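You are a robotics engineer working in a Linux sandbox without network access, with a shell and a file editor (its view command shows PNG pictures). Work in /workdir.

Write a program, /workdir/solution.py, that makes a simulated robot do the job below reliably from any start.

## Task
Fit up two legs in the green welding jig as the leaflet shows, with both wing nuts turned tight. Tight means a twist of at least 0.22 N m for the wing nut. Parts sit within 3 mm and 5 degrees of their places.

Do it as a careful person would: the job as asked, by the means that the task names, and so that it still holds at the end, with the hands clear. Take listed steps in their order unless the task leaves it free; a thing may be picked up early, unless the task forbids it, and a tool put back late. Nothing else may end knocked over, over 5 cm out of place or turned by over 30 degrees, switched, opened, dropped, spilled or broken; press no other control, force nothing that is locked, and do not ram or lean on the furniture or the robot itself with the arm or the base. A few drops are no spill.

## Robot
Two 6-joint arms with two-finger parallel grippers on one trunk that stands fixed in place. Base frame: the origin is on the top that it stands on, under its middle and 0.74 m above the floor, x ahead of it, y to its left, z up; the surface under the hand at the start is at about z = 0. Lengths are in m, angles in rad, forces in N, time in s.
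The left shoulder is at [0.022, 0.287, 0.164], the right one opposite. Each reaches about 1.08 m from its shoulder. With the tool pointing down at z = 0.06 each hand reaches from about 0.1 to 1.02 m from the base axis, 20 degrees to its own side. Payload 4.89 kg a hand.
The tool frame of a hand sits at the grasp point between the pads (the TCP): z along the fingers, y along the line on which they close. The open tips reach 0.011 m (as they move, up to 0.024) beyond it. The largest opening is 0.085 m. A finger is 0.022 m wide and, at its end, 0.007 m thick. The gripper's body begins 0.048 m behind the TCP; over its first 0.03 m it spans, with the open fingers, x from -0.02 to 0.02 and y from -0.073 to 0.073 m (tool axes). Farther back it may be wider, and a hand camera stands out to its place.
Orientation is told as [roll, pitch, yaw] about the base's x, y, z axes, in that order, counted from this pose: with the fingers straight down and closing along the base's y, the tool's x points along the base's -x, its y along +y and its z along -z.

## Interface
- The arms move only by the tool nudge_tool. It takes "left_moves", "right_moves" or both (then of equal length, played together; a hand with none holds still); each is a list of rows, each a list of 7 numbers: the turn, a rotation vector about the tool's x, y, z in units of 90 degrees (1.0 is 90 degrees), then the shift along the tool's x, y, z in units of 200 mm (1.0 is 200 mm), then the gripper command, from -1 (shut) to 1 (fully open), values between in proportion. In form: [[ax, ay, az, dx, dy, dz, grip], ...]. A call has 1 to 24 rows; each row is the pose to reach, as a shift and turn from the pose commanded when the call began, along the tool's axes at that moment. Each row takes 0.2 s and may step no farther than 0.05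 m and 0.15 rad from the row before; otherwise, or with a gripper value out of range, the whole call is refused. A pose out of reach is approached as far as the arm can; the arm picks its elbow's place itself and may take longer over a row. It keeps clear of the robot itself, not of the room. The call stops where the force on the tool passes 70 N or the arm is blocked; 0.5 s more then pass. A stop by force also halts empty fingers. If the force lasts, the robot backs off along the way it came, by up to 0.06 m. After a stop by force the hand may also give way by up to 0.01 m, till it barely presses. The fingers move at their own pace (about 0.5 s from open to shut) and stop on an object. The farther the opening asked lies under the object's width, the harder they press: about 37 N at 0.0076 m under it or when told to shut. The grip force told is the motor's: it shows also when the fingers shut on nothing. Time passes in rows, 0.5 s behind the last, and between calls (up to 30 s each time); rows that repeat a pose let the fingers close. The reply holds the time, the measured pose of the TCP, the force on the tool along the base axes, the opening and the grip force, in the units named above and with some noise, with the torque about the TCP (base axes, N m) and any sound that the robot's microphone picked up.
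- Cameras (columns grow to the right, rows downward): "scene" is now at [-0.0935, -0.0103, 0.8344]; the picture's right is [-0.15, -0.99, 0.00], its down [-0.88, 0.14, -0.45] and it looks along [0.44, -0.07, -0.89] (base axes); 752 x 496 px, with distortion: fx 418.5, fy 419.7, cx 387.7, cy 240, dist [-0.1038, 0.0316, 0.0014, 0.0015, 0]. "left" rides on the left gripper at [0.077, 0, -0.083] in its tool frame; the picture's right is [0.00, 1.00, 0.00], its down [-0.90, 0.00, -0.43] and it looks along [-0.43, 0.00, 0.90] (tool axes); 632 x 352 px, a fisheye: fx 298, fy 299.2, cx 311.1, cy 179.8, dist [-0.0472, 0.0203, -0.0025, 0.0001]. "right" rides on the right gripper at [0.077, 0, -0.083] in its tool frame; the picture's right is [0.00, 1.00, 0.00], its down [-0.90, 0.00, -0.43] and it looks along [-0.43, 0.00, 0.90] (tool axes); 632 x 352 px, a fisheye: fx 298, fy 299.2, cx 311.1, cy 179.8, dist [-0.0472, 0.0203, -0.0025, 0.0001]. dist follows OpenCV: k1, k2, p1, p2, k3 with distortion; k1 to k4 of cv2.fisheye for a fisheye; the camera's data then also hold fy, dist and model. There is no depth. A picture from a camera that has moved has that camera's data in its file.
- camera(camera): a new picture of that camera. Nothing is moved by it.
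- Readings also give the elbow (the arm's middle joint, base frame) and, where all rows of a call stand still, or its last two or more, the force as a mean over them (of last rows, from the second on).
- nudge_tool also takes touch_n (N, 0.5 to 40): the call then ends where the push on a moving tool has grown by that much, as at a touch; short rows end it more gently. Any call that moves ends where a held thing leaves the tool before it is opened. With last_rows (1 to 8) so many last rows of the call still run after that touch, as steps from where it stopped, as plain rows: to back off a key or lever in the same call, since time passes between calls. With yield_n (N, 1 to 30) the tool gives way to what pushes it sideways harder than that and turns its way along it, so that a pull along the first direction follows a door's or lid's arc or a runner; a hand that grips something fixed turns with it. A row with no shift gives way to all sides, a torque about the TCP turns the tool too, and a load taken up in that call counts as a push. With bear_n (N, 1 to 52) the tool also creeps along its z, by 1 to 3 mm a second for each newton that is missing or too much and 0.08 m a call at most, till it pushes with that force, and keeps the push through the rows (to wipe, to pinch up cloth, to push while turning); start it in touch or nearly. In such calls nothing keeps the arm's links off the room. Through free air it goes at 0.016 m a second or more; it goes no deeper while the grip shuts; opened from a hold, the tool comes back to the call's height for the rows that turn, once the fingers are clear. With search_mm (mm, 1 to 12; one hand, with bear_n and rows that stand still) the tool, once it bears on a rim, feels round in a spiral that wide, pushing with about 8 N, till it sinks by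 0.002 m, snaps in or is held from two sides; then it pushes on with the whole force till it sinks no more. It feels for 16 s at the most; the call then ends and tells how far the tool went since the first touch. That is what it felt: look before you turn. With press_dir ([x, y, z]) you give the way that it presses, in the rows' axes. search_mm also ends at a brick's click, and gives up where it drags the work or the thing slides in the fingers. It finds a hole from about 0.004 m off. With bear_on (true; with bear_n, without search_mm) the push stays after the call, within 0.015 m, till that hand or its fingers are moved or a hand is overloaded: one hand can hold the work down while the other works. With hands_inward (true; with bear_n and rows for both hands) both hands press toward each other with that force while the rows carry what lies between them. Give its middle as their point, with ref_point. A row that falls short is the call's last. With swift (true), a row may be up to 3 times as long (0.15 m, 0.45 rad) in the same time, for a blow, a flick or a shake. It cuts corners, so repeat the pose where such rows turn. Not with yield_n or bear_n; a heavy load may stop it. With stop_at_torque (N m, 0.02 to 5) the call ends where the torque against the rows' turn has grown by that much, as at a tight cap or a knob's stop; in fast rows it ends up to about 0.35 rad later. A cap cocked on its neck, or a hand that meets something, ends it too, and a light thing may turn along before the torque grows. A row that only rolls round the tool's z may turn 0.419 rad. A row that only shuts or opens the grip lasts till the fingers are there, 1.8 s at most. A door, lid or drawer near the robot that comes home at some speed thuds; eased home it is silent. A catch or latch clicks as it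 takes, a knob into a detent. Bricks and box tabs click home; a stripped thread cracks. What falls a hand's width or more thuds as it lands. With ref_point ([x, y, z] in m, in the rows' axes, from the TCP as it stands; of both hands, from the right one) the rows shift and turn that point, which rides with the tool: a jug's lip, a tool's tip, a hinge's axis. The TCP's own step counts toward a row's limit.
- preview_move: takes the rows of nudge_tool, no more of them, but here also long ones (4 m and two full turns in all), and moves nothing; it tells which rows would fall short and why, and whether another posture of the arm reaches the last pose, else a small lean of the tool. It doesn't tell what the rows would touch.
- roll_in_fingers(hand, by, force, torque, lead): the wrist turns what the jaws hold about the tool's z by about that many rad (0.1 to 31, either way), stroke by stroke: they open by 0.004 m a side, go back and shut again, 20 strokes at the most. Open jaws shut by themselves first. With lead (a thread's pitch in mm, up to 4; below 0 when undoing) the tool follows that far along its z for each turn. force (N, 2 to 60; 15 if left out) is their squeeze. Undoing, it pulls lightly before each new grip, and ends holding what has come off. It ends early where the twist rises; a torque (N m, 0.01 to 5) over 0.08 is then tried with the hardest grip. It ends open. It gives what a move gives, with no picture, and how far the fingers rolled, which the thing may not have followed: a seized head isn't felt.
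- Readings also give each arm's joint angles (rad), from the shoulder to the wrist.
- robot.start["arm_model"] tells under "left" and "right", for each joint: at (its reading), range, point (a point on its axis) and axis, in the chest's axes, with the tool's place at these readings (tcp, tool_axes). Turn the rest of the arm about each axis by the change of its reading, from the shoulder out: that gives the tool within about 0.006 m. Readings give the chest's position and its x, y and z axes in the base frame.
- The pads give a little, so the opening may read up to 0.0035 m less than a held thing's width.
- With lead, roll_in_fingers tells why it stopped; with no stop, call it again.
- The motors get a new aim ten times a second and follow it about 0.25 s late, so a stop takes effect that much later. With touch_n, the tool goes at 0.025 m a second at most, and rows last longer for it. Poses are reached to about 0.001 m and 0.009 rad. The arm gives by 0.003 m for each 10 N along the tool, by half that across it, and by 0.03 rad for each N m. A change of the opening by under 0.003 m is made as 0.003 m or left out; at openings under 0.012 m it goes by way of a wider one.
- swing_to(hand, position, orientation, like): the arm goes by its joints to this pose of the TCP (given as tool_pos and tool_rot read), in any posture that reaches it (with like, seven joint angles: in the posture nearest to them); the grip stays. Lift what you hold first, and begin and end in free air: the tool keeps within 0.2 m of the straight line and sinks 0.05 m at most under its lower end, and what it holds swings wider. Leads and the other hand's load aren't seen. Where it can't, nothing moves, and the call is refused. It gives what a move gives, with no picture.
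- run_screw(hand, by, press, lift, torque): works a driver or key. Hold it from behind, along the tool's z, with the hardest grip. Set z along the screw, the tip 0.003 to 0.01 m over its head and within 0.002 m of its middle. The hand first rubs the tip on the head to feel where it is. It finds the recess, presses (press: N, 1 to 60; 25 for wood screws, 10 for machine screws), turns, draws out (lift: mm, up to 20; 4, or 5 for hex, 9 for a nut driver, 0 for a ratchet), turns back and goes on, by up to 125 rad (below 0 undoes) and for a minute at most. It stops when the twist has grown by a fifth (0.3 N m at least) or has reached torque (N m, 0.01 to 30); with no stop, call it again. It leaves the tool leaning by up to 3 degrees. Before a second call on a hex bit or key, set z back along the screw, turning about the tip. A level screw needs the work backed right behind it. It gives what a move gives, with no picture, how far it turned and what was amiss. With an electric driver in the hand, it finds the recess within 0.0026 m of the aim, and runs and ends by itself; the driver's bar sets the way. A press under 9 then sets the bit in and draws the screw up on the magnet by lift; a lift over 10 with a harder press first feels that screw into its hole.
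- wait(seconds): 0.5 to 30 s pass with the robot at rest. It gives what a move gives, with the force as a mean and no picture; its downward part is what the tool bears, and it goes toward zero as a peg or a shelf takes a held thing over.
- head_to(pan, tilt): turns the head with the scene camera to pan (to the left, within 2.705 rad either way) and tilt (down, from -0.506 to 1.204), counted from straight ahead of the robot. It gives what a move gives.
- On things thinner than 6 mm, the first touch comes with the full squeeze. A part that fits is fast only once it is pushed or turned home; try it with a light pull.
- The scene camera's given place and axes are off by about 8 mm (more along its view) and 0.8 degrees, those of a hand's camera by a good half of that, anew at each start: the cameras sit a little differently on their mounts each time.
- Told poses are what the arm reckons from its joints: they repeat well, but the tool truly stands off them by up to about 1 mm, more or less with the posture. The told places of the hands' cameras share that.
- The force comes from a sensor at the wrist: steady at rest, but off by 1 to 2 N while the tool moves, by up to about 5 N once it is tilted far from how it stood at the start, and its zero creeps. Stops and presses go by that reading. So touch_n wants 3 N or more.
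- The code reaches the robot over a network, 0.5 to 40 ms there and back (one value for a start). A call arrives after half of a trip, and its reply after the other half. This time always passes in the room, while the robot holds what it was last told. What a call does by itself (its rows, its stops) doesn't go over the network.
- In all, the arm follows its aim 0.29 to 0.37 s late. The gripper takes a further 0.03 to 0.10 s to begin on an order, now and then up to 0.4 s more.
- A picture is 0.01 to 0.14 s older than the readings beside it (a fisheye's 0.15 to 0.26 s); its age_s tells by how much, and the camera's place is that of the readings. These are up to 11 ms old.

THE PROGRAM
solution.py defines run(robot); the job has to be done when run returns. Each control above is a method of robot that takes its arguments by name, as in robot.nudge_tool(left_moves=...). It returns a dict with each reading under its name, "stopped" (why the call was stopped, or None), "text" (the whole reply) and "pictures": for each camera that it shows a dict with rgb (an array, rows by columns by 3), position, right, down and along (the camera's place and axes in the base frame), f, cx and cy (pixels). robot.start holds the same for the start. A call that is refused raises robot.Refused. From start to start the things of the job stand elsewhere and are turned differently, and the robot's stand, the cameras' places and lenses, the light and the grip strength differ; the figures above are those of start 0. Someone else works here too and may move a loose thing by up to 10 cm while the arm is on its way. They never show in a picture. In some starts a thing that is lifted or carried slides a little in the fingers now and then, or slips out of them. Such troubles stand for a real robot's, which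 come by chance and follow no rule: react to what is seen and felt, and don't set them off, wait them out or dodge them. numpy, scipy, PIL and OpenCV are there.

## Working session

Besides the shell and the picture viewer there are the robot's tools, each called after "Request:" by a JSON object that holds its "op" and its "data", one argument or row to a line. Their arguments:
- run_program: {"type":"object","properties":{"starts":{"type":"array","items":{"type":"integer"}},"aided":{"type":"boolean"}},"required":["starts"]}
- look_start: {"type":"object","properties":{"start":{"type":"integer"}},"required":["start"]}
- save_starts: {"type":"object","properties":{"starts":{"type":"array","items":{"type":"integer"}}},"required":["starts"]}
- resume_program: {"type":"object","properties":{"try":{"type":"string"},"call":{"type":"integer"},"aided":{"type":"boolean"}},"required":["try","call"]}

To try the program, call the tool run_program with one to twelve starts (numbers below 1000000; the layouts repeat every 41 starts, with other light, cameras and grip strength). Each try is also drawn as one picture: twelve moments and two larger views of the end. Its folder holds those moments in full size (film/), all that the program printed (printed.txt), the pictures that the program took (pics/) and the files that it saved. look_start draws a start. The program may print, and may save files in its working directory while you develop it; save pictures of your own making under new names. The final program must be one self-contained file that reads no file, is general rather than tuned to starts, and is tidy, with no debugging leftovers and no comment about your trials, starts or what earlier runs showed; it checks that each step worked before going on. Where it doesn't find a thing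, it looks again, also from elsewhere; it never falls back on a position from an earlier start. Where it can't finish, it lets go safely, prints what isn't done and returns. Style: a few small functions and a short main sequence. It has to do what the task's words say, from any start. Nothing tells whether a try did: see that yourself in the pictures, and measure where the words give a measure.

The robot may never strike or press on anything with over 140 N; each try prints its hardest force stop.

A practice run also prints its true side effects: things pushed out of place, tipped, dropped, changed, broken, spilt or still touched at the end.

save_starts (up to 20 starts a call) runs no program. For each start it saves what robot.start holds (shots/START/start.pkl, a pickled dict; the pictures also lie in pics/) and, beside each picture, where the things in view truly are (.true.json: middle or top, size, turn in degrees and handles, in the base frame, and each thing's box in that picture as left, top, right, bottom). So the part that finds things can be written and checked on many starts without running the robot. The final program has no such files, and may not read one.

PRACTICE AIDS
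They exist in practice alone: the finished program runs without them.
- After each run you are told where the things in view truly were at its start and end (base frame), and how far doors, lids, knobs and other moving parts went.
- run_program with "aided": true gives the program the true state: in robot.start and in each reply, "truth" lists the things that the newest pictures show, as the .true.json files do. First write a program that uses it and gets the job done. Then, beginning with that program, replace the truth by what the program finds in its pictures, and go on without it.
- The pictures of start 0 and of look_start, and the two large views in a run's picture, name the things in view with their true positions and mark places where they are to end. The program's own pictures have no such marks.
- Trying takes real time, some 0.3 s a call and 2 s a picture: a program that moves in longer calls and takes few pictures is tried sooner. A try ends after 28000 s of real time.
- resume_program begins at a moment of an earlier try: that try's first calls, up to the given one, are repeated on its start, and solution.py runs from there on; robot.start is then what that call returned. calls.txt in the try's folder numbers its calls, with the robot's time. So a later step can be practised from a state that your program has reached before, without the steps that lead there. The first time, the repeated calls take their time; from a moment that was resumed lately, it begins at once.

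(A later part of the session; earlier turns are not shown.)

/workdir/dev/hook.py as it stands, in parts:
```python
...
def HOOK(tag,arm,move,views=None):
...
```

View /workdir/tmp/v.png

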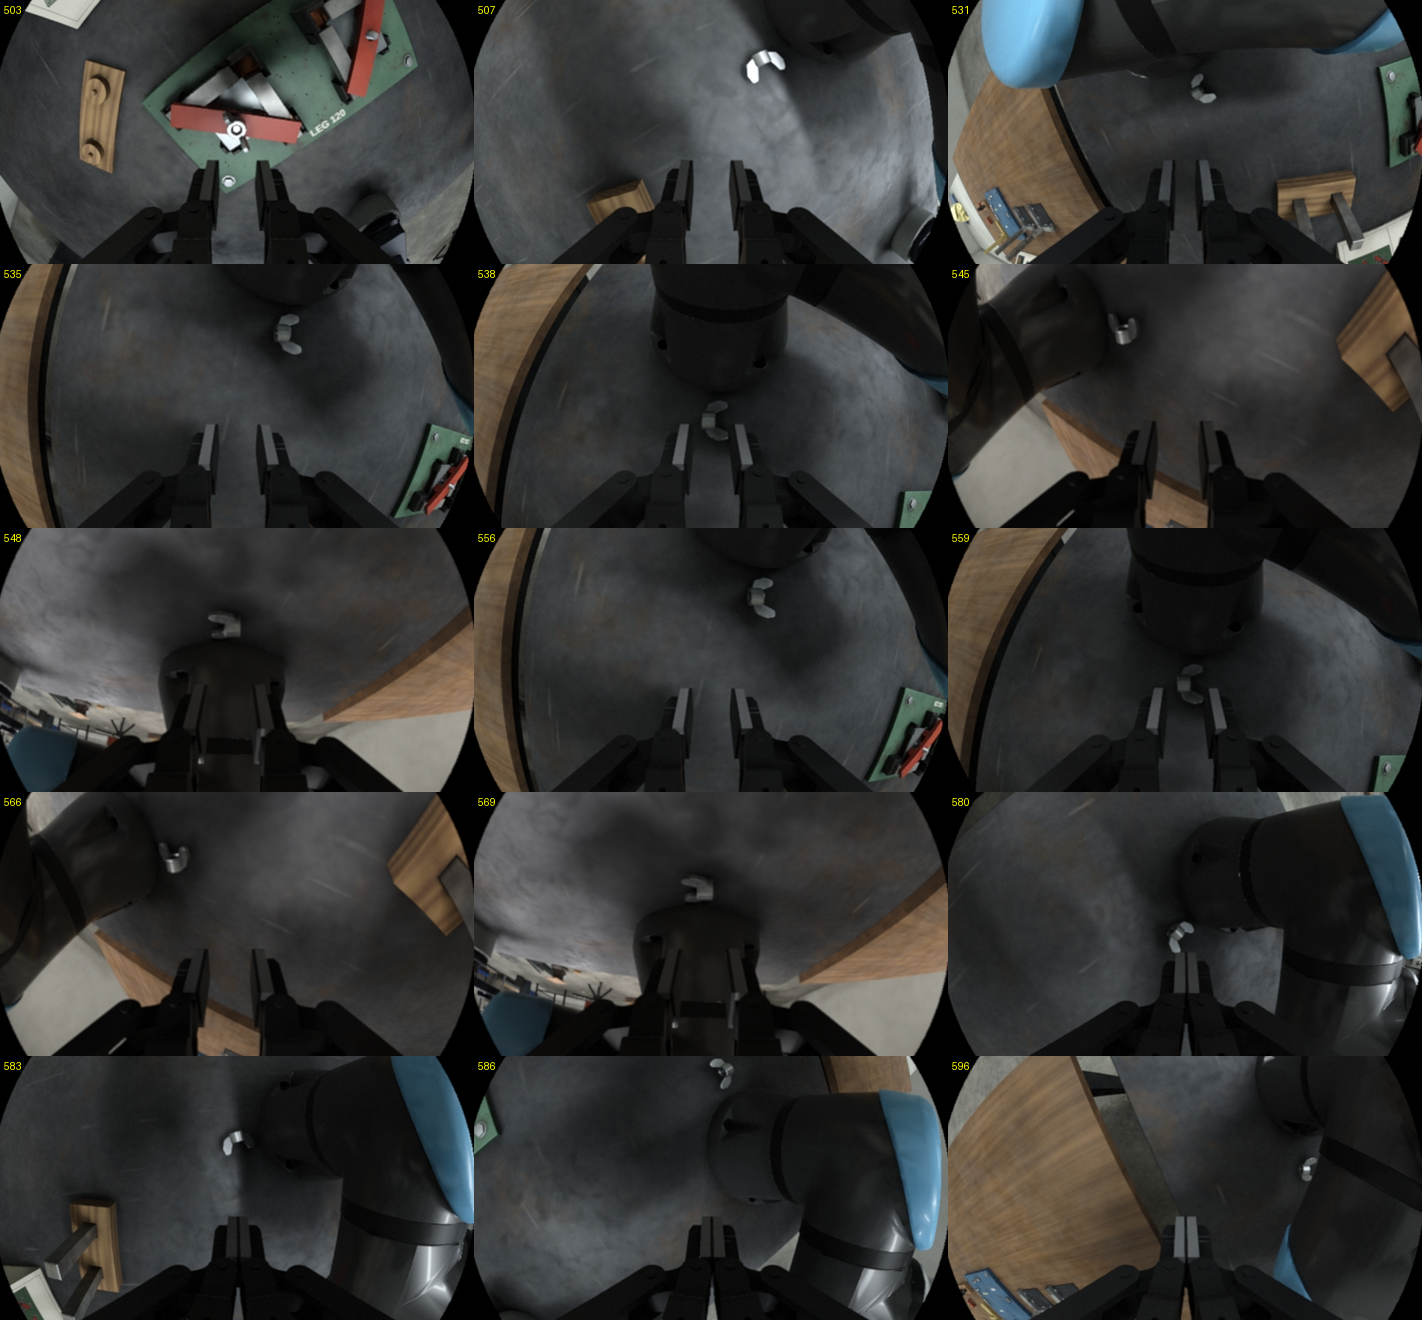

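```bash
cd /workdir && cmp solution.py runs/072_start20538/solution.py && cmp solution.py runs/070_start16429/solution.py && echo "solution.py is the tested file"; grep -c "dbg\|HOOK\|truth\|open(" solution.py; cat runs/070_*/printed.txt runs/072_*/printed.txt | cut -c1-95 | sed 's/in row [0-9]* ([a-z]* hand)//' | sort | uniq -c
```

```text
solution.py is the tested file
0
      1 Trouble with a clamp bridge: it did not go home.
      1 Trouble with a fixing plate: it slipped from the fingers.
      1 Trouble with a short bar: it did not come to rest on the table.
      1 Trouble with a short bar: it slipped from the fingers.
      2 Trouble with a short bar: stopped : the held thing left the tool; the comm
      1 Trouble with a short bar: stopped : the held thing left the tool; the comma
      1 Trouble with a short bar: the fingers did not close on it.
      1 Trouble with a wing nut: it is not where it was.
      1 Trouble with a wing nut: it slipped from the fingers.
      1 Trouble with a wing nut: stopped : the held thing left the tool; the comm
      1 Trouble with a wing nut: the fingers did not close on it.
      4 Trouble with a wing nut: the fingers met something on the way down.
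```

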